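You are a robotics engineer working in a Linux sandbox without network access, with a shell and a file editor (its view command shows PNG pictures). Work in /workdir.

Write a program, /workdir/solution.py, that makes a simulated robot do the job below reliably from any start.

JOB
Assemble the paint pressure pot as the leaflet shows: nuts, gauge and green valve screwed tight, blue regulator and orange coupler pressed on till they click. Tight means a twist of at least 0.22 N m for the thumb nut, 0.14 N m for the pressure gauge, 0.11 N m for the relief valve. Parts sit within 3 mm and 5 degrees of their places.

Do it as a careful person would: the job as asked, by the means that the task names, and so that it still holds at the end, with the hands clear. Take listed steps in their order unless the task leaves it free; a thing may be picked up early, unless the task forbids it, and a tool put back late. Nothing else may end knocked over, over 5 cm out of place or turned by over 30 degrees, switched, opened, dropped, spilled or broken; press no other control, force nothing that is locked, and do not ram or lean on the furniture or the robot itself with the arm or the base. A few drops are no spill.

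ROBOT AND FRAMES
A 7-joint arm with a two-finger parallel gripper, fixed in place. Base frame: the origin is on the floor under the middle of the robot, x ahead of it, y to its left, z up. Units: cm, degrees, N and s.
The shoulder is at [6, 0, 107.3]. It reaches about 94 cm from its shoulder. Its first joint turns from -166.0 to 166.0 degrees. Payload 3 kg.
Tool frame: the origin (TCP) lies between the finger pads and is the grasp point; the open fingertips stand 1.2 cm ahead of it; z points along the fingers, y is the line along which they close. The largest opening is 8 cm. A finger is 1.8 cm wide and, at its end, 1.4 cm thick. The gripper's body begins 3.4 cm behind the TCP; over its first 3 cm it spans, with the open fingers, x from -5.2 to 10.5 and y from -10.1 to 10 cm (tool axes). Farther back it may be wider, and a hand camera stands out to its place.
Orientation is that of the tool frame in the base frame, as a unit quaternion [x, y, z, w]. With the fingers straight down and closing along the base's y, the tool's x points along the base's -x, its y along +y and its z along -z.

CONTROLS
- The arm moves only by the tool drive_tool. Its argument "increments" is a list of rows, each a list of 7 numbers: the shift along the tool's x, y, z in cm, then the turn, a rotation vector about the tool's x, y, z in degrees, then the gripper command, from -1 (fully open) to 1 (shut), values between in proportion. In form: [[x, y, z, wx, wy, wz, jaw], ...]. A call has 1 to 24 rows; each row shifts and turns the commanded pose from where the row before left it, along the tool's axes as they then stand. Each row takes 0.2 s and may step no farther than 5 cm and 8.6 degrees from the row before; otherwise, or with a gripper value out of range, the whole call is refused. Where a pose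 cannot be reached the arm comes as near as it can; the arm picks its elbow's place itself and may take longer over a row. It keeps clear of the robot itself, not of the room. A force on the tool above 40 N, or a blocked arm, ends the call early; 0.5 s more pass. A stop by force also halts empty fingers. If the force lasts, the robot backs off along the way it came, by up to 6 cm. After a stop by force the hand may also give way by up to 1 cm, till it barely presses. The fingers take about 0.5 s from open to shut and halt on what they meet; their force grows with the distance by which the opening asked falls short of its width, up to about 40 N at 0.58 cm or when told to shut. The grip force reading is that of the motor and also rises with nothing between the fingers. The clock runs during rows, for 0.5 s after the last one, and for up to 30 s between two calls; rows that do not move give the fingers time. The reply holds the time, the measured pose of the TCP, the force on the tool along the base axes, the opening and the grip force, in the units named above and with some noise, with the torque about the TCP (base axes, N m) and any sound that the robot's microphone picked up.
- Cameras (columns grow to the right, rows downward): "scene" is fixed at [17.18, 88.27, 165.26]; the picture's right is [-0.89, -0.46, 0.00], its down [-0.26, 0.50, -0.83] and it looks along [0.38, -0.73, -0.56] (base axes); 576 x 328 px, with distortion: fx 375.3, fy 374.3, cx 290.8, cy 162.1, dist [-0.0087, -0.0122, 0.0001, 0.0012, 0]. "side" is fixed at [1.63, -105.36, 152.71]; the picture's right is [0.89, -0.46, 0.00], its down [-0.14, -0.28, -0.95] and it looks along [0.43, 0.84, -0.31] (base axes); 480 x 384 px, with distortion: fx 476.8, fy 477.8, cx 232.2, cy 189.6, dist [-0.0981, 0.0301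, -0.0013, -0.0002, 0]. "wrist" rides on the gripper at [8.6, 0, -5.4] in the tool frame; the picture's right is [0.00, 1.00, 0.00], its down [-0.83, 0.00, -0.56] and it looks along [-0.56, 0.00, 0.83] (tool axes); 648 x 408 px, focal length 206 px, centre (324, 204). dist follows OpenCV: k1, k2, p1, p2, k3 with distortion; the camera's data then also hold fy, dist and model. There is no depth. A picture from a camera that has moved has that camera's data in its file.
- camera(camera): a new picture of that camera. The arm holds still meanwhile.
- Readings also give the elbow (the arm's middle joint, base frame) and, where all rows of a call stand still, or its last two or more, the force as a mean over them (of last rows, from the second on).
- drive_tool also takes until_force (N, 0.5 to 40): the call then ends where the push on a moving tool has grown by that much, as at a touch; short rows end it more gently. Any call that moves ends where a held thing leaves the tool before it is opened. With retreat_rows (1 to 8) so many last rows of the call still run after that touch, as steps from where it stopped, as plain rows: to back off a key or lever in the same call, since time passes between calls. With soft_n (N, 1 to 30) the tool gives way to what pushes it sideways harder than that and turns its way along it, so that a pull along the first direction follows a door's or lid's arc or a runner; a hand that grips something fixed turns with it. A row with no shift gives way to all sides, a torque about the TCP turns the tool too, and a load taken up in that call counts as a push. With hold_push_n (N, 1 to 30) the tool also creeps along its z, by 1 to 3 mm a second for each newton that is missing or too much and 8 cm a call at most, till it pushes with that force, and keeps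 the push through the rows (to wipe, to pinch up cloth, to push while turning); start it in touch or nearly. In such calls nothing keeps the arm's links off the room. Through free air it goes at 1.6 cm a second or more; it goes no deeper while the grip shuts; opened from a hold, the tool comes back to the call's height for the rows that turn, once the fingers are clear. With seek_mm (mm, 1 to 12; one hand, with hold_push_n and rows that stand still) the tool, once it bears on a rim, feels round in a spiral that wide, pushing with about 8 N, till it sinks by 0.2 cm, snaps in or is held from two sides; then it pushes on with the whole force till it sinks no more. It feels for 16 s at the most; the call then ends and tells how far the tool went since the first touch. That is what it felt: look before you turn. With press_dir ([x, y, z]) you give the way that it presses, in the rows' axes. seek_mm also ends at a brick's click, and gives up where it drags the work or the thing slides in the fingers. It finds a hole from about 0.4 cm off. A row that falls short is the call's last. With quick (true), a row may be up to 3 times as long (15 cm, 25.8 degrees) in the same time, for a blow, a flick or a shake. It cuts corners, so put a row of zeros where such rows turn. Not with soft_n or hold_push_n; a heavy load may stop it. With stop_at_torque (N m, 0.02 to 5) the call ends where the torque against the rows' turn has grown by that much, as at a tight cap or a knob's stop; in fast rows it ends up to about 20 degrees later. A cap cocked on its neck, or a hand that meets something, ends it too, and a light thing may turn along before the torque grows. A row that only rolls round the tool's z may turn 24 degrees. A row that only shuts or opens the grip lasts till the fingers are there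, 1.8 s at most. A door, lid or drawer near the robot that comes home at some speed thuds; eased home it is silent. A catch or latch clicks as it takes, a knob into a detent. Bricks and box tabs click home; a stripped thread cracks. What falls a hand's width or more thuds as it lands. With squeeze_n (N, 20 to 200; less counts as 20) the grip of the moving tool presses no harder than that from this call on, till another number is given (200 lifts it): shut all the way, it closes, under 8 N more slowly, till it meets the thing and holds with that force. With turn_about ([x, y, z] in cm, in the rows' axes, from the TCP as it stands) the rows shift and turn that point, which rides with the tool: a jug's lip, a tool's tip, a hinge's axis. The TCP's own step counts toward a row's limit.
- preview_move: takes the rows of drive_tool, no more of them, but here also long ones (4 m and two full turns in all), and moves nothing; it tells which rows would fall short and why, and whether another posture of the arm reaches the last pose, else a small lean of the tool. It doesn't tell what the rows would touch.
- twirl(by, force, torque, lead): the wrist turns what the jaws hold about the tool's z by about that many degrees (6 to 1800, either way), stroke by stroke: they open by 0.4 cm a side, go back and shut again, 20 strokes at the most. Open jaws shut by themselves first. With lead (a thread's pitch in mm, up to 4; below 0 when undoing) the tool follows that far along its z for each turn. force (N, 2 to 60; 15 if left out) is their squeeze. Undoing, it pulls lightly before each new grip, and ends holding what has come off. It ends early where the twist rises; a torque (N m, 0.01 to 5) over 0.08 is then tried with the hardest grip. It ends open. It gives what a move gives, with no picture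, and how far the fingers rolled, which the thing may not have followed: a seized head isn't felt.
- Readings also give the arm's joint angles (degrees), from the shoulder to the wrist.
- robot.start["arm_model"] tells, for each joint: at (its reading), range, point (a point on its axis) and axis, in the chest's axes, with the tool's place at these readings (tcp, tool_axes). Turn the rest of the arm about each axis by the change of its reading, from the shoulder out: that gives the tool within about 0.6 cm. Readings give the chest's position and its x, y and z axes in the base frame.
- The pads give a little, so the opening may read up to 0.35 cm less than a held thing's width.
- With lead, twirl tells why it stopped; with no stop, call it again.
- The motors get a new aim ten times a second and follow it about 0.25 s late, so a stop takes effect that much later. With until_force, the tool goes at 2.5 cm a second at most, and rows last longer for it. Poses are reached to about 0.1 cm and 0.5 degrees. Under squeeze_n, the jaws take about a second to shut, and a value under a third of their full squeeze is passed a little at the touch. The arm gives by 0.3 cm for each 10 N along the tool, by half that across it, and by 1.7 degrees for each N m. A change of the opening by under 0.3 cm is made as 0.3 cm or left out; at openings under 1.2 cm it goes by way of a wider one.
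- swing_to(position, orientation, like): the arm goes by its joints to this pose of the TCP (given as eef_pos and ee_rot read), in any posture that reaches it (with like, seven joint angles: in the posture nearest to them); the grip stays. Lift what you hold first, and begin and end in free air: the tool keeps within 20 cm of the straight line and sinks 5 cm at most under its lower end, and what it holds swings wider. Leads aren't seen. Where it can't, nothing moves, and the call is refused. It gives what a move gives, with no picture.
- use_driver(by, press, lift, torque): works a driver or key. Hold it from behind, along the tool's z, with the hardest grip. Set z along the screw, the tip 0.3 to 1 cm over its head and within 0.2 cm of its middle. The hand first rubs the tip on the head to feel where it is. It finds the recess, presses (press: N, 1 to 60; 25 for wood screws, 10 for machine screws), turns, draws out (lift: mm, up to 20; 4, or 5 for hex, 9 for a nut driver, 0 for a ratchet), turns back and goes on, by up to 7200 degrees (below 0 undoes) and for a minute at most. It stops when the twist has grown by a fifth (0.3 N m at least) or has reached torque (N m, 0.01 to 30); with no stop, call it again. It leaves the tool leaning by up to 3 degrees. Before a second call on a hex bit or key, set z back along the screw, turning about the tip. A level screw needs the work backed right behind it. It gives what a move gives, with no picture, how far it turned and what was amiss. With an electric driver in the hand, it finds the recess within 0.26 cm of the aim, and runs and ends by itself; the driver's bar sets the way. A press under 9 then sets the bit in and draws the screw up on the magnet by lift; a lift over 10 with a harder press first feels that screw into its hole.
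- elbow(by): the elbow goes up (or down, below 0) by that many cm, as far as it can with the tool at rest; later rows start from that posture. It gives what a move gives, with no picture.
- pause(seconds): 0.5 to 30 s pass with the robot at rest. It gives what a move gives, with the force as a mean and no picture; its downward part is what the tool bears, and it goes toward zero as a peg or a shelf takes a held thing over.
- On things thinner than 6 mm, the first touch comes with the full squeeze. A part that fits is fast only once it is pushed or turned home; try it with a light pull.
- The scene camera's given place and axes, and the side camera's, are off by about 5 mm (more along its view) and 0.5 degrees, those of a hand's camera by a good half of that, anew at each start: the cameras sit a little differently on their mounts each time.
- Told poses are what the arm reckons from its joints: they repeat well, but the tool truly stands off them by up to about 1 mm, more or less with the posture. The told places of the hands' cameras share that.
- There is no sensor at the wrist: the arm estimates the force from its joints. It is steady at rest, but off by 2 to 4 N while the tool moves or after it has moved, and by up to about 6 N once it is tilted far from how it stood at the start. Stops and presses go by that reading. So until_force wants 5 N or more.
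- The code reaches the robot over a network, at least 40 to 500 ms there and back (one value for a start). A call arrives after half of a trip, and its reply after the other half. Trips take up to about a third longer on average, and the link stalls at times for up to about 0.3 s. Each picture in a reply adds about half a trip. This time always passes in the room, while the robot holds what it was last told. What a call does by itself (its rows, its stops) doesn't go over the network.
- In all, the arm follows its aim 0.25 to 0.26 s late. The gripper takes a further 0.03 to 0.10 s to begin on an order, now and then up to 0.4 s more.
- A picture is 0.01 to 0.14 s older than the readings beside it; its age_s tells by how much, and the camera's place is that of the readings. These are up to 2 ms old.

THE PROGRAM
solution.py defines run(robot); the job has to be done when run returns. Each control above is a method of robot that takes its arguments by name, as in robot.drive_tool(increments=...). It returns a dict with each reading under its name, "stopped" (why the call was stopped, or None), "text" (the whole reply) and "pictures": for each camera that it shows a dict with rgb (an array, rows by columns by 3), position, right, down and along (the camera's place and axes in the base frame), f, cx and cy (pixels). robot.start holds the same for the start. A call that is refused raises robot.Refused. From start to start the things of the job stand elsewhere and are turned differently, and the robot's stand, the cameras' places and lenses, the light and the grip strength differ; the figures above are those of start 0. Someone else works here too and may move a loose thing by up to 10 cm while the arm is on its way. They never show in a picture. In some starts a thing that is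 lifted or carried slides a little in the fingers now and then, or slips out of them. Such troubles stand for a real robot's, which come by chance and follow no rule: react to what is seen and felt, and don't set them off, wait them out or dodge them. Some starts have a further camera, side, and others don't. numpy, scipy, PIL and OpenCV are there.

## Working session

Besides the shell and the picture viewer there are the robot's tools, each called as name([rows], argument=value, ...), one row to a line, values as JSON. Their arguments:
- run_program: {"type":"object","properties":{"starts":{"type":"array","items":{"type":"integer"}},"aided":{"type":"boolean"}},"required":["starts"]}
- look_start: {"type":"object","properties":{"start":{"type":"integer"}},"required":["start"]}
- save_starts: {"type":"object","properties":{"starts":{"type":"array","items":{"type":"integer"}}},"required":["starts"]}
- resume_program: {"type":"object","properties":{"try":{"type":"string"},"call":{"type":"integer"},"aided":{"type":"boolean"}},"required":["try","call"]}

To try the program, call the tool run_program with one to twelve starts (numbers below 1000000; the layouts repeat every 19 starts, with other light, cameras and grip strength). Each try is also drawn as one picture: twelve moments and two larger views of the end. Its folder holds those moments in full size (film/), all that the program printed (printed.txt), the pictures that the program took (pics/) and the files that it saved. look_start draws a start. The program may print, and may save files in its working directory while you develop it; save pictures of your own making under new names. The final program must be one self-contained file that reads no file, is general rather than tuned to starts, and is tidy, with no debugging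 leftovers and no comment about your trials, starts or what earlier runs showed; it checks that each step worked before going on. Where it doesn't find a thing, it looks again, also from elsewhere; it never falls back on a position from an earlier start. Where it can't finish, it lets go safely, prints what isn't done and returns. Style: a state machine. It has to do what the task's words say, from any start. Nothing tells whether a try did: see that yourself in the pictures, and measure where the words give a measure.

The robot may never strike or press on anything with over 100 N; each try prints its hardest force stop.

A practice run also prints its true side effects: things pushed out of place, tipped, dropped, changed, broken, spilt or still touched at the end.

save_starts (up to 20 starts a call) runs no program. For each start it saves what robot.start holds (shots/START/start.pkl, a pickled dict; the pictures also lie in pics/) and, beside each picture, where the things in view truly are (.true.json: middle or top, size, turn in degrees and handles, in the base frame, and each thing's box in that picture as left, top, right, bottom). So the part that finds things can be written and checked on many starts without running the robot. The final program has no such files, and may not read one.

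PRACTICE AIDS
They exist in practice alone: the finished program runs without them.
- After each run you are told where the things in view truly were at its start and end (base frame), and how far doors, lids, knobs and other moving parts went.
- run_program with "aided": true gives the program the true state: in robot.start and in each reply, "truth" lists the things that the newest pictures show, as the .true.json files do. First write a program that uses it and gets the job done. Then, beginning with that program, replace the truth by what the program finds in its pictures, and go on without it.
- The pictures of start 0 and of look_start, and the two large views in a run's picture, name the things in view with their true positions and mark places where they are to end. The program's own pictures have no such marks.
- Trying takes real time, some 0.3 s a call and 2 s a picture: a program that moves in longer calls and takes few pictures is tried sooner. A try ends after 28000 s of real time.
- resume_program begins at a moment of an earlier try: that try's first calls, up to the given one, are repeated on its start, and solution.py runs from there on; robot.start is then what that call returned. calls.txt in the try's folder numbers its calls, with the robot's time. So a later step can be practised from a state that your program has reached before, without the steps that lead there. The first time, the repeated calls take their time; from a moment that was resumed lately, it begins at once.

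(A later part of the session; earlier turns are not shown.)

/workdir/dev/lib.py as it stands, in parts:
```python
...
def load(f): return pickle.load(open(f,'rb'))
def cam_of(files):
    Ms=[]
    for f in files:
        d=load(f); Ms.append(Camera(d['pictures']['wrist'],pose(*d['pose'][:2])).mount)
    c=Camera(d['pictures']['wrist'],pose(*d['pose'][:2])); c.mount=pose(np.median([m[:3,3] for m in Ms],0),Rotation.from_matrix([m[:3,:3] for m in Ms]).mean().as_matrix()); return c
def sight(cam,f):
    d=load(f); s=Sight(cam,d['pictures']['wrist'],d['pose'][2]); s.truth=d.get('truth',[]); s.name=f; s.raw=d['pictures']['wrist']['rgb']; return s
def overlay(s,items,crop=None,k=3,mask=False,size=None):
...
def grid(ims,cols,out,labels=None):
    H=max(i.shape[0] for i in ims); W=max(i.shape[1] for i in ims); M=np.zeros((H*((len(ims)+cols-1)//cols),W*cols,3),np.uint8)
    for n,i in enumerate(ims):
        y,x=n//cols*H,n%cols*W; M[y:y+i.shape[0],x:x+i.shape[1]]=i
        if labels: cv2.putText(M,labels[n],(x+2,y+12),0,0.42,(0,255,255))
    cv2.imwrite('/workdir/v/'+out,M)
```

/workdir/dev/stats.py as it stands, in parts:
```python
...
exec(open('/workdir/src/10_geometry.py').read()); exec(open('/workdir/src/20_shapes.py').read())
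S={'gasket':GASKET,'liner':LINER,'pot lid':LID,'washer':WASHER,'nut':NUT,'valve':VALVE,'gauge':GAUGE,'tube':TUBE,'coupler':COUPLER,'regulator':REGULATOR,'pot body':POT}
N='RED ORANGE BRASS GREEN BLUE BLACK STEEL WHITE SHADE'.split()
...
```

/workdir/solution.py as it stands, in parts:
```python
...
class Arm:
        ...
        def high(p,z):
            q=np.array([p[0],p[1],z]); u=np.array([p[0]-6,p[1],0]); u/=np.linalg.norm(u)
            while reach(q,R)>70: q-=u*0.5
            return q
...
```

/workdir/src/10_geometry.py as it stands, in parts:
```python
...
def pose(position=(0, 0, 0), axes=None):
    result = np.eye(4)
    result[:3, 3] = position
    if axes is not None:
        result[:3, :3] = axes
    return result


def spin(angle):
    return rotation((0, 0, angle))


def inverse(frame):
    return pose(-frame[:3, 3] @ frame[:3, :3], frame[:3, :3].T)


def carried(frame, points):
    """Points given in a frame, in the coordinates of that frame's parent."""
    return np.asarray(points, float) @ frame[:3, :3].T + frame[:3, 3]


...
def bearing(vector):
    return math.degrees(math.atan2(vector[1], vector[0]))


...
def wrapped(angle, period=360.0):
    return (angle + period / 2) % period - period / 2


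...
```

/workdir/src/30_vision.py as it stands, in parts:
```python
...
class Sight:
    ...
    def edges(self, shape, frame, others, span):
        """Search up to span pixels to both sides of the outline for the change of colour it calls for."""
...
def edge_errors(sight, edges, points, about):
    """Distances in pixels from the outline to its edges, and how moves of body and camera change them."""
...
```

View /workdir/v/a.png

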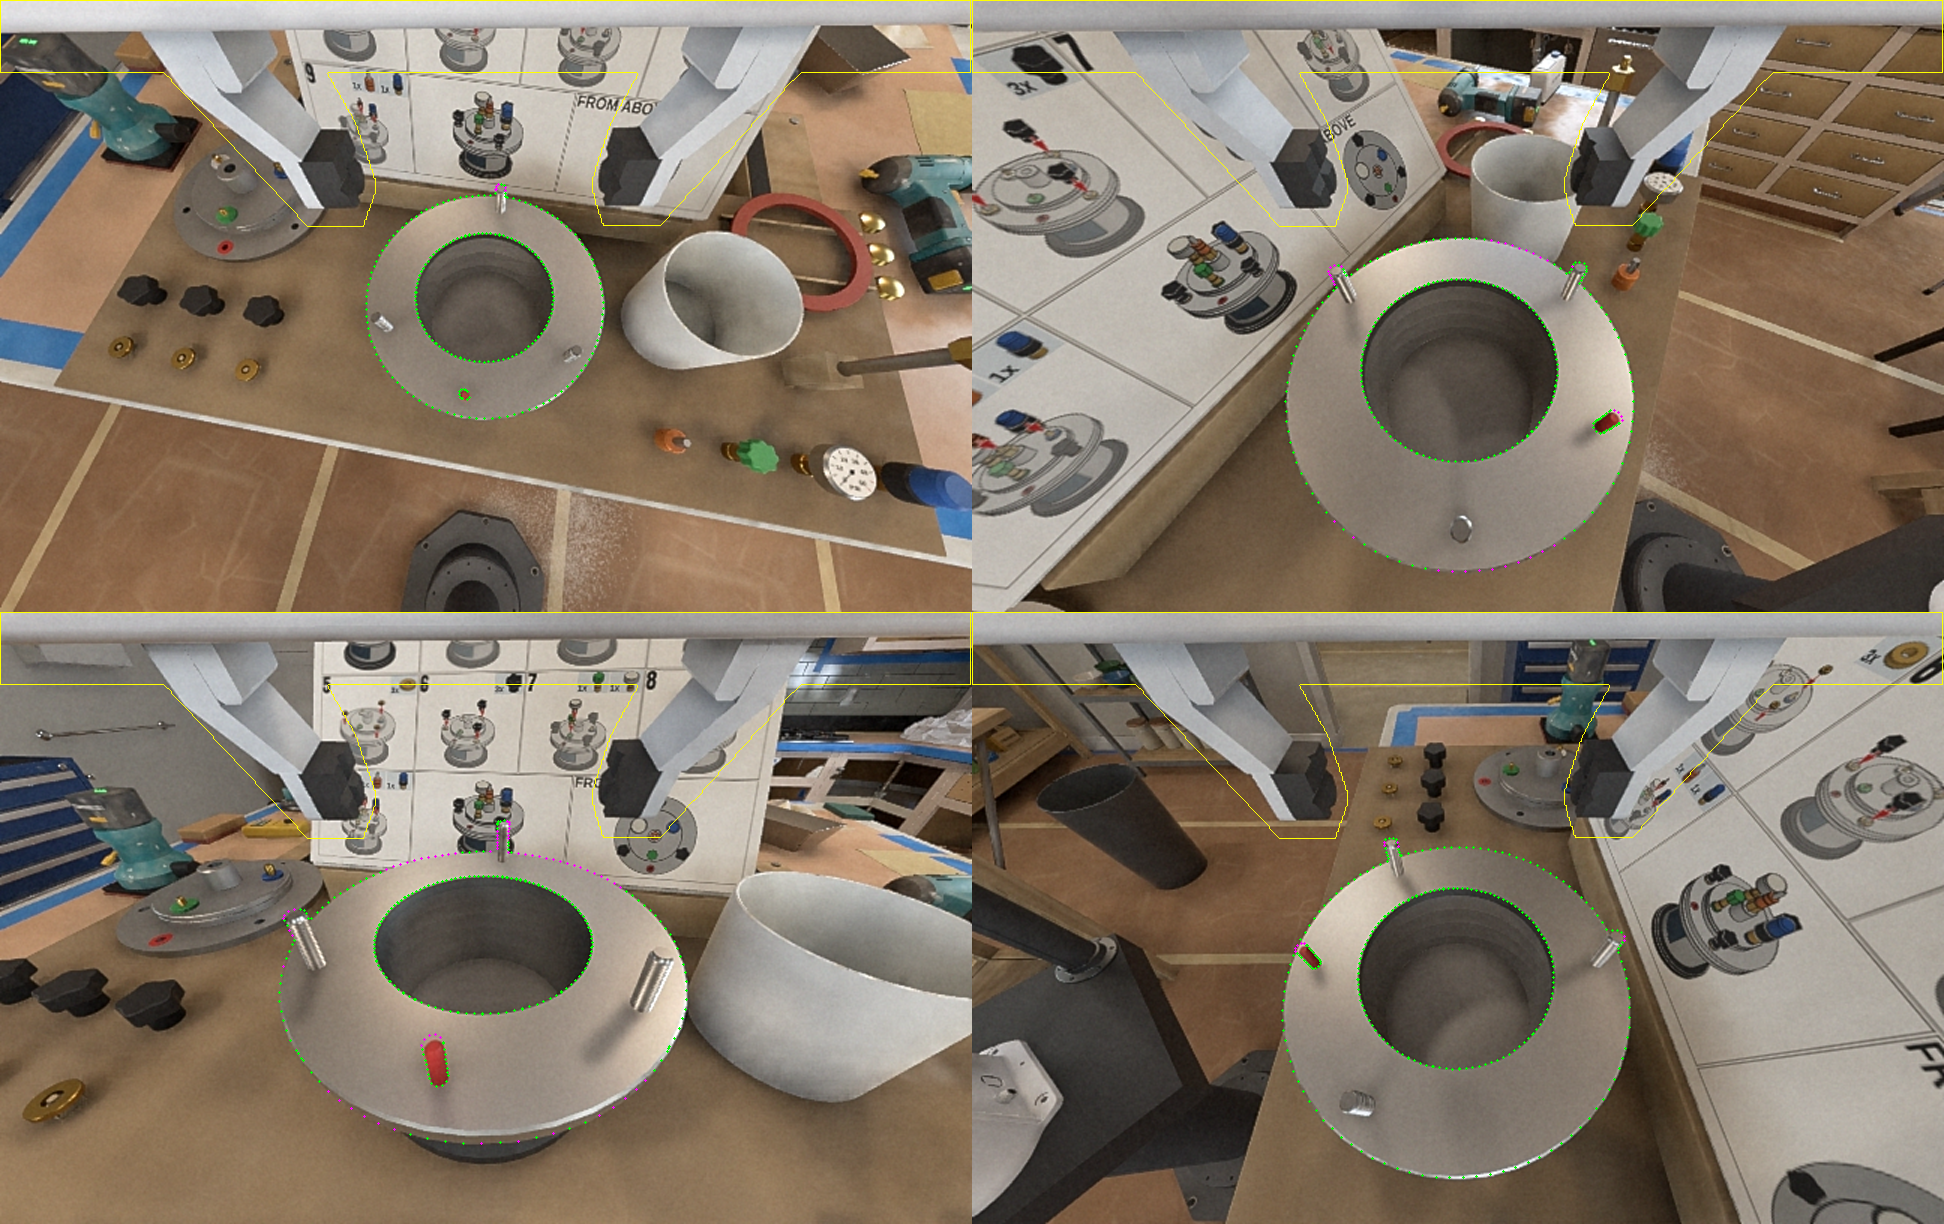

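```bash
cd /workdir; cat > dev/data.py <<'E'
exec(open('/workdir/dev/lib.py').read())
LAY={'gasket':(GASKET,[(14.5,-33.8,.8)]),'liner':(LINER,[(3.5,-19.5,0)]),'lid':(LID,[(12,31.5,0)]),'washer':(WASHER,[(-9,y,.7) for y in(23,30,37)]),'nut':(NUT,[(-3,y,0) for y in(22.8,29.8,36.8)]),
 'valve':(VALVE,[(-8.5,-25,0)]),'gauge':(GAUGE,[(-8.5,-31.5,0)]),'tube':(TUBE,[(0,-32.5,0)]),'coupler':(COUPLER,[(-8.5,-19,0)]),'regulator':(REGULATOR,[(-8.5,-38.5,0)])}
def start015(st):
    r=f'/workdir/runs/015_start{st}/'; cam=cam_of(glob.glob(r+'c?.pkl')); P,by=load(r+'board.pkl')
    S=[sight(cam,r+f'c{k}.pkl') for k in range(4)]
    f=fit(S,POT,pose(P+[0,0,9.2],spin(by)),(2,2,2,0,0,10),spans=(8,3,2,2),camera_leeway=(.3,.3,.3,.4,.4,.4))
    return cam,f.frame,S,r
def start0():
    fs=[f'/workdir/runs/006_start0/pot{k}.pkl' for k in range(16)]; cam=cam_of(fs); S=[sight(cam,f) for f in fs]
    f=fit(S,POT,pose((60.5,11.5,106.8)),(2,2,2,0,0,10),spans=(8,3,2,2),camera_leeway=(.3,.3,.3,.4,.4,.4)); return cam,f.frame,S
ST=(20,22,25,27,29,30,34,36)
E
cat > dev/t_dim.py <<'E'
exec(open('/workdir/dev/data.py').read())
use={'gasket':('sr','tube'),'liner':('sr','tube','c0','liner'),'lid':('lid','sl','nut'),'washer':('washer','nut'),'nut':('nut','sl','washer'),'valve':('fit','tube'),'gauge':('fit','tube'),'tube':('tube','sr'),'coupler':('fit','tube'),'regulator':('fit','tube')}
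obs={k:[] for k in [*LAY,'pot']}
for st in ST:
    cam,pot,S,r=start015(st); obs['pot'].append((S,pot)); SS={n:sight(cam,r+n+'.pkl') for n in 'sr sl tube c0 liner lid nut washer fit'.split()}
    for k,(sh,offs) in LAY.items():
        for o in offs: obs[k].append(([SS[n] for n in use[k]],pot@pose(np.array(o)-[0,0,9.2])))
cam,pot,S=start0(); obs['pot'].append((S[:8],pot))
ims=[];lab=[]
for k,L in obs.items():
    sh=POT if k=='pot' else LAY[k][0]; rows=[]; offs=[]; sup=[]
    for n,(S,fr) in enumerate(L):
        best=max((fit(S,sh,fr@pose(axes=spin(a)),(.5,.5,0,0,0,8),spans=(5,3,2)) for a in (range(0,72,12) if k=='nut' else [0])),key=lambda f:f.support); f=best
        offs.append([*(inverse(fr)@f.frame)[:2,3],wrapped(bearing((inverse(fr)@f.frame)[:,0]),72)]); sup.append(f.support)
        if n==len(L)//3: ims.append(overlay(S[0],[(sh,f.frame,())],size=380)); lab.append(k)
        for s in S:
            e=s.edges(sh,f.frame,(),3); err,J=edge_errors(s,e,e.points,f.frame); loc=carried(inverse(f.frame),e.points)
            rad=loc[:,:2]-sh.centre[e.solids]; rr=np.linalg.norm(rad,axis=1); rad/=rr[:,None]
            kind=np.where(np.abs(loc[:,2]-sh.high[e.solids])<1e-3,0,np.where(np.abs(loc[:,2]-sh.low[e.solids])<1e-3,1,2))+3*(rr<sh.radius[e.solids]-1e-3)
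            rows.append(np.column_stack([e.solids,kind,err,(J[:,:2]*rad).sum(1),J[:,2],e.weights]))
    rows=np.vstack(rows); offs=np.array(offs); print(k,'off',offs.mean(0),offs.std(0),'support',np.percentile(sup,[0,50]).round(2))
    for i in sorted(set(rows[:,0])):
        out=''
        for kd,nm in enumerate(('top','bot','limb','itop','ibot')):
            al=rows[(rows[:,0]==i)&(rows[:,1]==kd)]; x=al[al[:,5]>0.5]
            if len(x)<25: continue
            A=x[:,3:5]*[1,kd!=2]; w=np.ones(len(x))
            for _ in range(6): d=-np.linalg.solve(A.T@(w[:,None]*A)+np.eye(2)*30,A.T@(w*x[:,2])); res=x[:,2]+A@d; w=1/(1+(res/.6)**2)
            out+=f' {nm} dr{d[0]:+.2f} dz{d[1]:+.2f} ({len(x)/len(al):.1f},{np.median(np.abs(res)):.1f})'
        if out: print('   ',np.round(sh.solids[int(i)],2).tolist(),out)
grid(ims,4,'a.png',lab)
E
python3 dev/t_dim.py
```

```text
gasket off [-0.04  -0.016 -0.695] [0.044 0.06  3.354] support [0.7  0.75]
    [0.0, 0.0, 7.55, 5.8, 0.0, 0.6, 0.0]  top dr-0.03 dz+0.00 (1.0,0.2) bot dr-0.11 dz+0.37 (0.9,0.3) limb dr-0.03 dz-0.00 (1.0,0.2) itop dr+0.10 dz+0.08 (0.9,0.2) ibot dr+0.25 dz-0.02 (1.0,0.5)
liner off [ 0.057 -0.003  0.344] [0.082 0.029 3.418] support [0.57 0.63]
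    [0.0, 0.0, 5.45, 0.0, 0.0, 9.4, 7.0]  top dr+0.01 dz-0.02 (0.9,0.3) bot dr-0.30 dz+0.29 (0.9,0.3) limb dr+0.01 dz-0.00 (1.0,0.4)
lid off [-0.001  0.003  0.022] [0.08  0.028 0.098] support [0.81 0.84]
    [0.0, 0.0, 9.58, 0.0, 0.0, 0.8, 6.0]  top dr+0.01 dz+0.01 (1.0,0.2) bot dr-0.02 dz+0.63 (0.8,0.3) limb dr+0.01 dz-0.00 (1.0,0.2)
    [0.0, 0.0, 6.1, 0.0, 0.8, 2.4, 6.0]  top dr+0.22 dz-0.23 (1.0,0.4)
    [0.0, 0.0, 0.6, 0.0, 4.6, 4.61, 8.0]  top dr+0.03 dz-0.00 (1.0,0.2)
    [8.1, 0.0, 0.45, 0.0, 0.8, 0.81, 8.0]  top dr-0.05 dz+0.01 (1.0,0.2)
    [-4.05, 7.01, 0.45, 0.0, 0.8, 0.81, 8.0]  top dr-0.02 dz+0.00 (1.0,0.2)
    [-4.05, -7.01, 0.45, 0.0, 0.8, 0.81, 8.0]  top dr-0.00 dz-0.01 (1.0,0.2)
    [-8.1, 0.0, 0.88, 0.0, 0.8, 0.82, 0.0]  top dr+0.00 dz-0.00 (1.0,0.2)
    [-4.7, 0.0, 1.1, 0.0, 2.4, 2.6, 3.0]  top dr-0.00 dz-0.06 (1.0,0.2) bot dr-0.00 dz-0.13 (1.0,0.2)
    [2.35, -4.07, 1.1, 0.0, 2.4, 2.6, 4.0]  top dr-0.03 dz-0.07 (0.7,0.2) bot dr-0.03 dz-0.15 (1.0,0.2)
    [-4.7, 0.0, 0.3, 0.0, 2.6, 3.4, 2.0]  top dr-0.06 dz-0.09 (0.9,0.3) bot dr-0.04 dz+0.00 (1.0,0.4) limb dr-0.07 dz-0.00 (1.0,0.6)
    [2.35, 4.07, 0.3, 0.0, 2.6, 3.4, 2.0]  top dr+0.05 dz+0.01 (1.0,0.5) bot dr-0.07 dz-0.02 (0.9,0.4) limb dr+0.02 dz-0.00 (1.0,0.8)
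    [2.35, -4.07, 0.45, 0.0, 2.6, 3.7, 2.0]  top dr-0.09 dz+0.06 (1.0,0.4) bot dr-0.01 dz+0.01 (0.9,0.4) limb dr+0.03 dz-0.00 (1.0,0.3)
washer off [ 0.011 -0.008 -1.654] [0.055 0.023 9.286] support [0.85 0.95]
    [0.0, 0.0, 1.1, 0.0, 0.0, 0.4, 2.0]  top dr-0.03 dz-0.01 (1.0,0.3) bot dr-0.02 dz+0.06 (1.0,0.4) limb dr-0.03 dz-0.00 (1.0,0.5)
nut off [ -0.006   0.2   -17.653] [0.067 0.023 0.974] support [0.92 0.98]
    [0.0, 0.0, 0.95, 0.0, 0.0, 1.4, 5.0]  bot dr+0.02 dz+0.07 (1.0,0.1) limb dr+0.02 dz-0.00 (1.0,0.1)
    [0.0, 0.0, 1.35, 0.0, 1.4, 2.7, 5.0]  top dr+0.03 dz-0.05 (1.0,0.3) bot dr+0.03 dz+0.06 (1.0,0.3) limb dr+0.06 dz-0.00 (1.0,0.2)
    [1.1, 0.0, 0.55, 0.0, 1.4, 2.7, 5.0]  top dr+0.01 dz-0.05 (1.0,0.3) bot dr-0.01 dz+0.04 (1.0,0.4) limb dr+0.02 dz-0.00 (1.0,0.2)
    [0.34, 1.05, 0.55, 0.0, 1.4, 2.7, 5.0]  top dr+0.01 dz-0.05 (1.0,0.3) bot dr-0.00 dz+0.08 (1.0,0.2) limb dr+0.02 dz-0.00 (1.0,0.2)
    [-0.89, 0.65, 0.55, 0.0, 1.4, 2.7, 5.0]  top dr+0.00 dz-0.04 (1.0,0.4) bot dr+0.01 dz+0.07 (1.0,0.3) limb dr+0.02 dz-0.00 (1.0,0.2)
    [-0.89, -0.65, 0.55, 0.0, 1.4, 2.7, 5.0]  top dr+0.00 dz-0.05 (1.0,0.4) bot dr+0.00 dz+0.08 (1.0,0.3) limb dr+0.02 dz-0.00 (1.0,0.2)
    [0.34, -1.05, 0.55, 0.0, 1.4, 2.7, 5.0]  top dr+0.01 dz-0.05 (1.0,0.3) bot dr+0.00 dz+0.06 (1.0,0.2) limb dr+0.01 dz-0.00 (1.0,0.2)
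valve off [ 0.041 -0.001 -1.601] [0.049 0.025 1.735] support [0.7  0.75]
    [0.0, 0.0, 0.78, 0.0, 0.0, 1.0, 2.0]  bot dr-0.00 dz+0.02 (1.0,0.2) limb dr-0.01 dz-0.00 (1.0,0.6)
    [0.0, 0.0, 1.2, 0.0, 2.6, 4.0, 3.0]  top dr-0.01 dz-0.14 (1.0,0.7) bot dr+0.01 dz+0.15 (1.0,0.6) limb dr+0.04 dz-0.00 (1.0,0.5)
gauge off [ 0.041 -0.011 -0.207] [0.049 0.029 2.801] support [0.57 0.69]
    [0.0, 0.0, 0.87, 0.0, 0.0, 1.0, 2.0]  bot dr-0.00 dz+0.01 (1.0,0.2)
    [0.0, 0.0, 2.0, 0.0, 2.8, 4.2, 6.0]  top dr-0.00 dz-0.04 (1.0,0.5) limb dr-0.10 dz-0.00 (1.0,1.4)
    [0.0, 0.0, 1.76, 0.0, 4.2, 4.4, 7.0]  top dr+0.00 dz+0.07 (1.0,0.3) bot dr+0.01 dz+0.14 (1.0,0.4)
tube off [ 0.05  -0.     0.027] [0.046 0.026 5.255] support [0.24 0.32]
    [0.0, 0.0, 1.07, 0.0, 11.9, 13.4, 2.0]  top dr-0.05 dz-0.19 (1.0,0.6) bot dr-0.01 dz+0.03 (1.0,0.5) limb dr-0.03 dz-0.00 (1.0,0.3)
    [0.0, 0.0, 0.38, 0.0, 13.4, 14.4, 2.0]  top dr-0.09 dz-0.08 (1.0,0.4)
coupler off [ 0.034 -0.002 -0.399] [0.042 0.024 3.495] support [0.62 0.65]
    [0.0, 0.0, 1.0, 0.0, 0.0, 2.0, 1.0]  top dr+0.00 dz-0.08 (0.9,0.2) bot dr+0.00 dz+0.08 (1.0,0.2) limb dr+0.00 dz-0.00 (1.0,0.1)
    [0.0, 0.0, 0.4, 0.0, 2.0, 3.6, 6.0]  top dr-0.12 dz+0.01 (1.0,0.2) bot dr-0.14 dz+0.10 (0.9,0.5) limb dr-0.13 dz-0.00 (1.0,0.5)
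regulator off [ 0.036  0.004 -1.903] [0.055 0.025 6.615] support [0.69 0.85]
    [0.0, 0.0, 1.05, 0.0, 0.0, 1.3, 2.0]  bot dr+0.02 dz+0.05 (1.0,0.2)
    [0.0, 0.0, 1.6, 0.0, 1.3, 3.3, 5.0]  top dr-0.01 dz-0.07 (0.7,0.2) bot dr-0.04 dz+0.28 (1.0,0.3) limb dr-0.02 dz-0.00 (1.0,0.2)
    [0.0, 0.0, 1.4, 0.0, 3.3, 5.1, 4.0]  top dr-0.01 dz-0.08 (1.0,0.3) bot dr+0.01 dz+0.11 (1.0,0.3) limb dr-0.01 dz-0.00 (1.0,0.2)
    [0.0, 0.0, 1.15, 0.0, 5.1, 5.3, 4.0]  top dr-0.06 dz-0.01 (1.0,0.3)
pot off [-0.     0.     0.002] [0.001 0.001 0.018] support [0.91 0.91]
    [0.0, 0.0, 9.54, 5.56, -0.8, 0.0, 6.0]  top dr+0.01 dz-0.03 (0.9,0.2) bot dr-0.08 dz-0.21 (0.9,1.2) limb dr+0.03 dz-0.00 (1.0,0.2) itop dr+0.00 dz-0.00 (1.0,0.1)
    [0.0, 0.0, 5.56, 0.0, -0.02, -0.01, 8.0]  top dr+0.00 dz+0.01 (1.0,0.1)
    [8.1, 0.0, 0.4, 0.0, 0.0, 2.8, 6.0]  top dr-0.08 dz-0.01 (0.4,0.3) limb dr-0.01 dz-0.00 (0.4,0.5)
    [-4.05, 7.01, 0.4, 0.0, 0.0, 2.8, 6.0]  top dr-0.11 dz+0.01 (0.8,0.2) limb dr-0.03 dz-0.00 (0.9,0.5)
    [-4.05, -7.01, 0.4, 0.0, 0.0, 2.8, 6.0]  top dr-0.07 dz-0.03 (1.0,0.2) limb dr+0.02 dz-0.00 (0.9,0.3)
    [-8.1, 0.0, 0.3, 0.0, 0.0, 1.9, 0.0]  top dr-0.05 dz-0.21 (1.0,0.3) bot dr-0.02 dz+0.03 (1.0,0.2) limb dr-0.02 dz-0.00 (1.0,0.3)
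```

View /workdir/v/a.png

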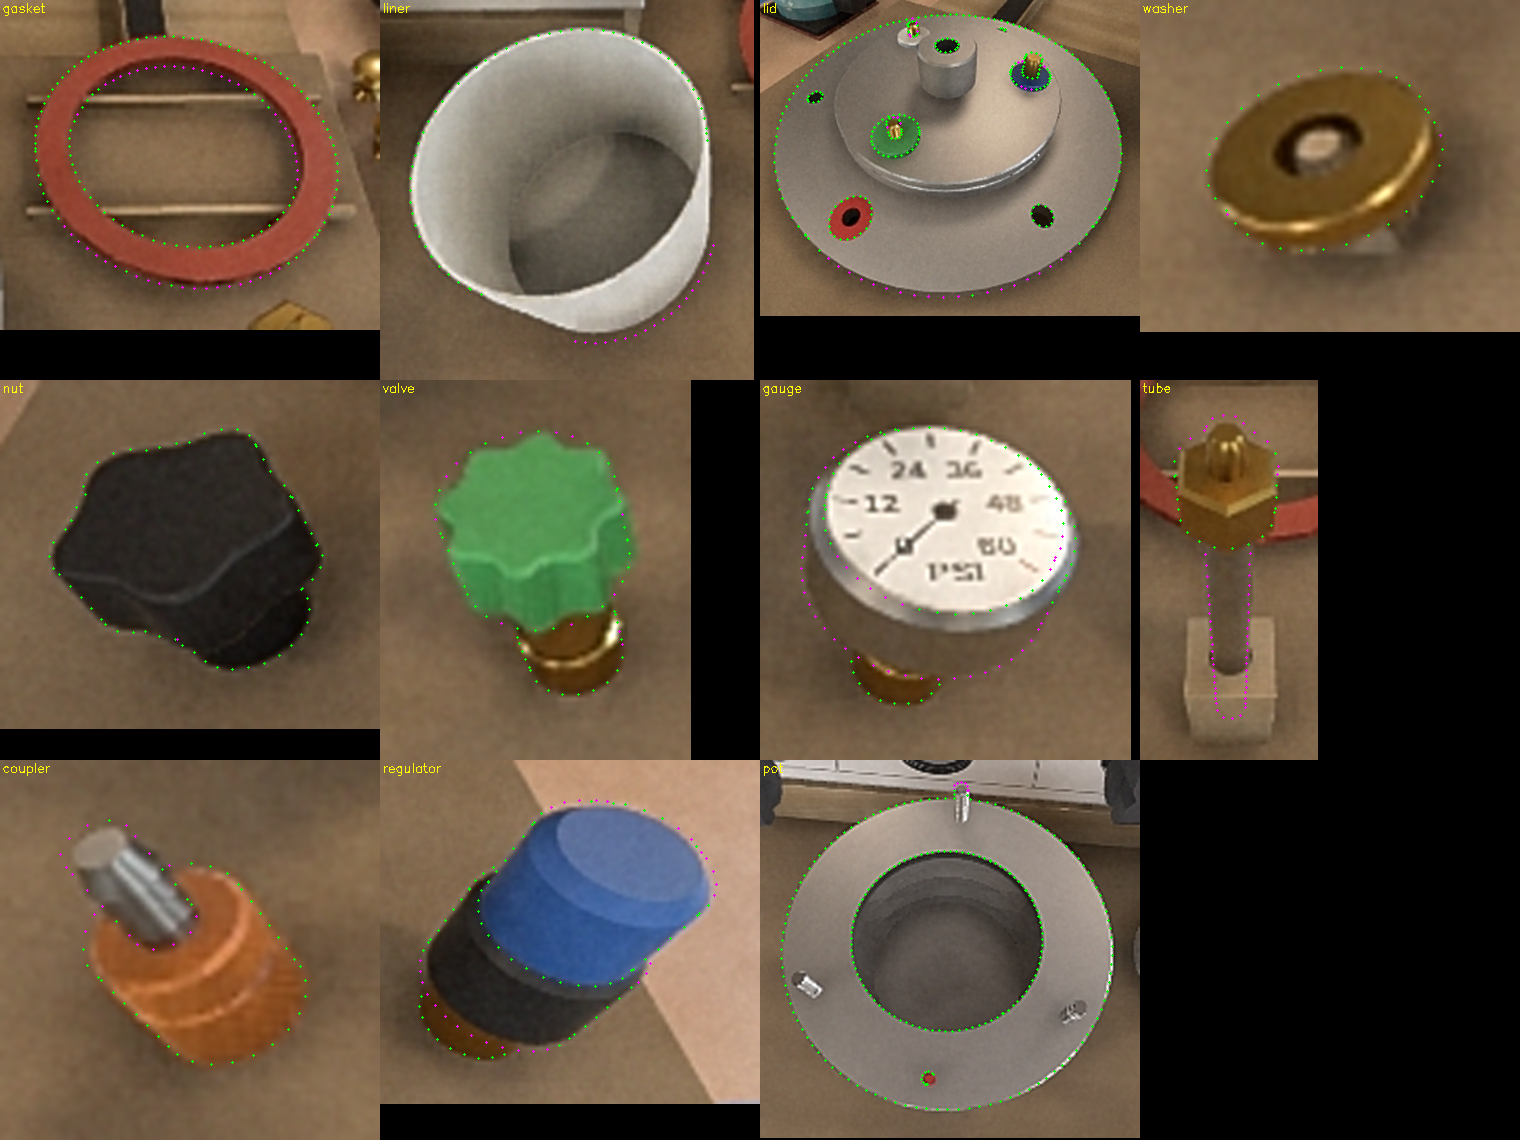

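```bash
cd /workdir; grep -h -o "stopped[^']*" runs/01[0-7]_start*/printed.txt | sed 's/row [0-9]*/row N/' | cut -c1-230 | sort | uniq -c | sort -rn | awk '{k=substr($0,1,75); if(!(k in s)){s[k]=1; print}}' | head -14; echo; grep -v "^move\|^fine\|^grip" runs/014_start0/printed.txt | cut -c1-330 | sed -n '1,16p;30,50p'; python3 - <<'E'
import pickle
d=pickle.load(open('/workdir/shots/3/start.pkl','rb')); print({k:v for k,v in d.items() if k not in('pictures','arm_model','text')})
E
```

```text
     19 stopped in row N: the force on the tool changed by as much as was asked; the commanded pose now lies on the row
      3 stopped in row N: the torque grew by the amount asked; the commanded pose is now the measured one [
      3 stopped in row N: it sank and bears again, or is held from two sides; the commanded pose is now the measured one [
      1 stopped: the twist at the wrist rose to the torque asked for
      1 stopped in row N: the held thing left the tool; the commanded pose is now the measured one [ 58.18  25.05 111.18] 0.0 31.8 []
      1 stopped in row N: the force on the tool changed by as much as was asked; the commanded pose now lies on the ro [ 52.08 -20.16 101.77] 3.93 221.3 []

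stroke 0 16
    [ 56.34  18.63 111.75] [-0.1  1.   1.7] [0.01, 0.14, 0.0] 3.11 19.3 249.8 stopped in row 3: the torque grew by the amount asked; the commanded pose is now the measured one ['stopped in row 3: the torque grew by the amount asked; the commanded pose is now the measured one']
   TRUE thumb nut [56.4, 18.4, 110.6] yaw -106.0 tilt 0 [109.2, 111.9]
   real 17 sim 249.8
   TRUE pressure pot body [60.4, 11.6, 103.6] yaw -90.0 tilt 0 [97.6, 109.6]
    [ 56.3   18.42 111.66] [0.6 0.9 0.3] [0.15, 0.2, 0.08] 4.62 0.0 271.6 None ['mean force: [0.63, 0.88, 0.42]', 'fingers rolled: 180.0', 'strokes: 3']
   TRUE thumb nut [56.3, 18.7, 110.5] yaw 74.0 tilt 0 [109.1, 111.8]
   real 139 sim 294.5
   TRUE pot lid [60.6, 11.8, 109.7] yaw -91.0 tilt 0 [107.4, 112.0]
   TRUE relief valve [55.8, 11.8, 113.2] yaw -90.0 tilt 1 [111.2, 115.3]
   TRUE relief valve [55.9, 11.7, 112.8] yaw -90.0 tilt 1 [110.7, 114.8]
    [ 56.1   11.91 114.18] [2.  1.1 1.4] [0.15, 0.15, -0.05] 2.52 18.0 324.8 stopped in row 4: it sank and bears again, or is held from two sides; the commanded pose is now the measured one ['mean force: [0.17, 1.84, 5.84]', 'the tool went since the first touch: [0.17, 0.2, -0.44]', 'stopped in row 4: it sank and bears again, or
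   TRUE relief valve [56.0, 11.9, 112.3] yaw -88.0 tilt 0 [110.3, 114.3]
    [ 56.03  11.82 114.15] [-3.4 -1.6  1.5] [0.15, 0.14, -0.06] 2.52 17.7 326.5 None []
   TRUE relief valve [56.0, 12.0, 112.3] yaw -178.0 tilt 0 [110.3, 114.3]
stroke 0 286
   TRUE relief valve [56.1, 11.9, 112.1] yaw 86.0 tilt 0 [110.1, 114.1]
0.2
    [ 56.    11.97 113.95] [ 0.9 -0.4  0.7] [0.12, 0.34, 0.03] 3.81 0.0 397.3 None ['mean force: [0.41, -0.53, 0.7]', 'fingers rolled: 120.0', 'strokes: 3']
   TRUE relief valve [56.0, 12.0, 112.0] yaw -36.0 tilt 0 [110.0, 114.0]
0.3
    [ 56.04  12.02 113.95] [-0.5 -1.3 -1.2] [0.12, -0.02, -0.11] 3.92 0.0 422.8 the twist at the wrist rose to the torque asked for ['mean force: [-0.42, -1.32, -1.26]', 'fingers rolled: 101.0', 'strokes: 4']
   TRUE relief valve [55.9, 12.0, 112.0] yaw -90.0 tilt 0 [110.0, 114.0]
0.4
    [ 55.86  11.97 113.95] [ 1.2 -0.5  0. ] [0.18, 0.29, -0.01] 3.85 0.1 440.9 None ['mean force: [1.19, -0.43, -0.13]', 'fingers rolled: 120.0', 'strokes: 3']
   TRUE relief valve [55.9, 12.0, 112.0] yaw -90.0 tilt 0 [110.0, 114.0]
   real 572 sim 442.2
   TRUE pot lid [60.6, 11.8, 109.7] yaw -93.0 tilt 0 [107.4, 112.0]
   TRUE pressure gauge [63.0, 15.8, 113.5] yaw -90.0 tilt 0 [111.3, 115.8]
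   TRUE pressure gauge [62.9, 15.8, 113.1] yaw -90.0 tilt 0 [110.9, 115.3]
    [ 63.09  15.72 114.62] [-0.9 -0.6  0.6] [0.16, 0.04, 0.1] 3.96 18.9 471.0 stopped in row 4: it sank and bears again, or is held from two sides; the commanded pose is now the measured one ['mean force: [0.08, -0.18, 3.25]', 'the tool went since the first touch: [0.12, -0.06, -0.51]', 'stopped in row 4: it sank and bears again
   TRUE pressure gauge [63.1, 15.7, 112.6] yaw -89.0 tilt 0 [110.4, 114.8]
    [ 63.04  15.67 114.59] [-2.6 -1.3  1.6] [-0.19, 0.28, 0.07] 3.96 18.7 472.8 None []
   TRUE pressure gauge [63.1, 15.7, 112.6] yaw -179.0 tilt 0 [110.4, 114.8]
stroke 0 240
    [ 63.07  15.73 114.56] [-0.5  0.8  0.3] [0.16, 0.22, 0.04] 3.92 18.6 484.6 stopped in row 12: the torque grew by the amount asked; the commanded pose is now the measured one ['stopped in row 12: the torque grew by the amount asked; the commanded pose is now the measured one']
   TRUE pressure gauge [63.1, 15.8, 112.5] yaw -60.0 tilt 0 [110.3, 114.7]
{'stopped': None, 't': 0.0, 'eef_pos': [1.53, 48.51, 135.29], 'ee_rot': [0.0, 1.0, 0.0, 0.001], 'contact_force': [0.0, 0.0, 0.0], 'moment': [0.0, 0.0, 0.0], 'finger_gap': 8.0, 'grip_force': 0.0, 'joint angles': [64.9, -8.3, 26.8, 84.9, 3.7, 102.5, 92.2], 'elbow': [3.8, 3.99, 139.6], 'chest position': [-0.01, 0.0, 107.31], 'chest axes': [[1.0, 0.0, 0.0], [0.0, 1.0, 0.0], [0.0, 0.0, 1.0]]}
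```

```bash
cd /workdir; grep -v "^move\|^fine\|^grip\|real" runs/014_start0/printed.txt | cut -c1-260 | sed -n '12,28p;46,90p' | sed 's/mean force: [^]]*]//'; sed -n '/^def run/,/def body/p' runs/014_start0/solution.py; grep -h "allow" -r runs/01*/printed.txt runs/00*/printed.txt | head -2 | cut -c1-900
```

```text
    [ 56.03  11.82 114.15] [-3.4 -1.6  1.5] [0.15, 0.14, -0.06] 2.52 17.7 326.5 None []
   TRUE relief valve [56.0, 12.0, 112.3] yaw -178.0 tilt 0 [110.3, 114.3]
stroke 0 286
    [ 56.05  12.   114.1 ] [-2.8  2.3  0.1] [0.3, 0.05, -0.06] 2.37 18.8 338.6 None []
   TRUE relief valve [56.1, 11.9, 112.2] yaw -109.0 tilt 0 [110.2, 114.2]
stroke 1 287
    [ 56.03  12.06 114.06] [-4.  -0.2  1.4] [0.13, 0.13, -0.02] 2.52 17.8 350.1 None []
   TRUE relief valve [56.1, 11.9, 112.1] yaw -37.0 tilt 0 [110.1, 114.1]
stroke 2 115
    [ 56.02  11.91 113.98] [0.1 0.  0.1] [0.16, 0.14, 0.01] 2.44 16.9 360.5 stopped in row 6: the torque grew by the amount asked; the commanded pose is now the measured one ['stopped in row 6: the torque grew by the amount asked; the commanded pose is now the
   TRUE relief valve [56.1, 11.9, 112.1] yaw -153.0 tilt 0 [110.1, 114.1]
0.13
    [ 56.    11.93 114.05] [0.7 0.8 1.2] [0.14, 0.17, -0.11] 3.81 0.1 380.1 None ['', 'fingers rolled: 120.0', 'strokes: 3']
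   TRUE relief valve [56.1, 11.9, 112.1] yaw 86.0 tilt 0 [110.1, 114.1]
0.2
    [ 56.    11.97 113.95] [ 0.9 -0.4  0.7] [0.12, 0.34, 0.03] 3.81 0.0 397.3 None ['', 'fingers rolled: 120.0', 'strokes: 3']
   TRUE relief valve [56.0, 12.0, 112.0] yaw -36.0 tilt 0 [110.0, 114.0]
    [ 63.06  15.76 114.49] [ 0.5 -0.7  1.8] [0.15, 0.13, 0.01] 5.92 0.1 505.2 None ['', 'fingers rolled: 120.0', 'strokes: 3']
   TRUE pressure gauge [63.1, 15.8, 112.4] yaw 179.0 tilt 0 [110.2, 114.6]
0.25
    [ 63.12  15.72 114.56] [ 0.6 -0.5  0.7] [0.28, 0.17, 0.0] 5.96 0.1 522.5 None ['', 'fingers rolled: 120.0', 'strokes: 3']
   TRUE pressure gauge [63.1, 15.7, 112.4] yaw 59.0 tilt 0 [110.2, 114.6]
0.35
    [ 63.02  15.71 114.55] [1.7 0.9 0.2] [0.09, 0.4, 0.06] 5.99 0.1 540.5 None ['', 'fingers rolled: 120.0', 'strokes: 3']
   TRUE pressure gauge [63.1, 15.7, 112.3] yaw -61.0 tilt 0 [110.1, 114.5]
0.5
    [ 63.04  15.79 114.49] [-0.1  0.1 -0.3] [0.16, -0.02, 0.02] 5.92 0.0 558.9 None ['', 'fingers rolled: 120.0', 'strokes: 3']
   TRUE pressure gauge [63.1, 15.8, 112.3] yaw 179.0 tilt 0 [110.1, 114.5]
0.7
    [ 63.09  15.74 114.54] [ 0.3 -0.1 -1. ] [0.15, 0.17, -0.07] 5.92 0.1 577.0 None ['', 'fingers rolled: 120.0', 'strokes: 3']
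   TRUE pressure gauge [63.1, 15.8, 112.3] yaw 59.0 tilt 0 [110.1, 114.5]
   TRUE pot lid [60.6, 11.8, 109.7] yaw -92.0 tilt 0 [107.4, 112.0]
def run(robot):
    a=begin(robot); T=time.time()
    def clock(): print('   real',round(time.time()-T),'sim',a.rep['t'])
    def roll(deg,jaw,**kw):
        n=math.ceil(abs(deg)/24); return a.drive([[0,0,0,0,0,deg/n,jaw]]*n,**kw)
    def j7(): return a.rep['joint angles'][6]
    def screw(name,c,width,pitch,sq,tq,n=10):
        c=np.array(c,float); op=1-(width+0.9)/4
        for k in range(n):
            a.jaw=op
            if a.rep['grip_force']>3: a.drive([[0,0,0,0,0,0,op]])
            roll(-189-j7(),op)
            a.drive(a.rows(c,down(yaw_of(a.R))))
            a.grip(0,squeeze_n=sq)
            j=j7(); roll(288,1,stop_at_torque=tq); print('stroke',k,round(j7()-j)); a.extra(); near(a,name,a.p); clock()
            c[2]-=pitch*(j7()-j)/360
            if a.rep['stopped']: break
        a.grip(width+0.9); return c
    def body():
joints allow a turn about the tool's z of: [100.0, -220.0]
['stopped', 'text', 't', 'eef_pos', 'ee_rot', 'contact_force', 'moment', 'finger_gap', 'grip_force', 'joint angles', 'elbow', "joints allow a turn about the tool's z of", 'chest position', 'chest axes', 'truth', 'pictures']
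```

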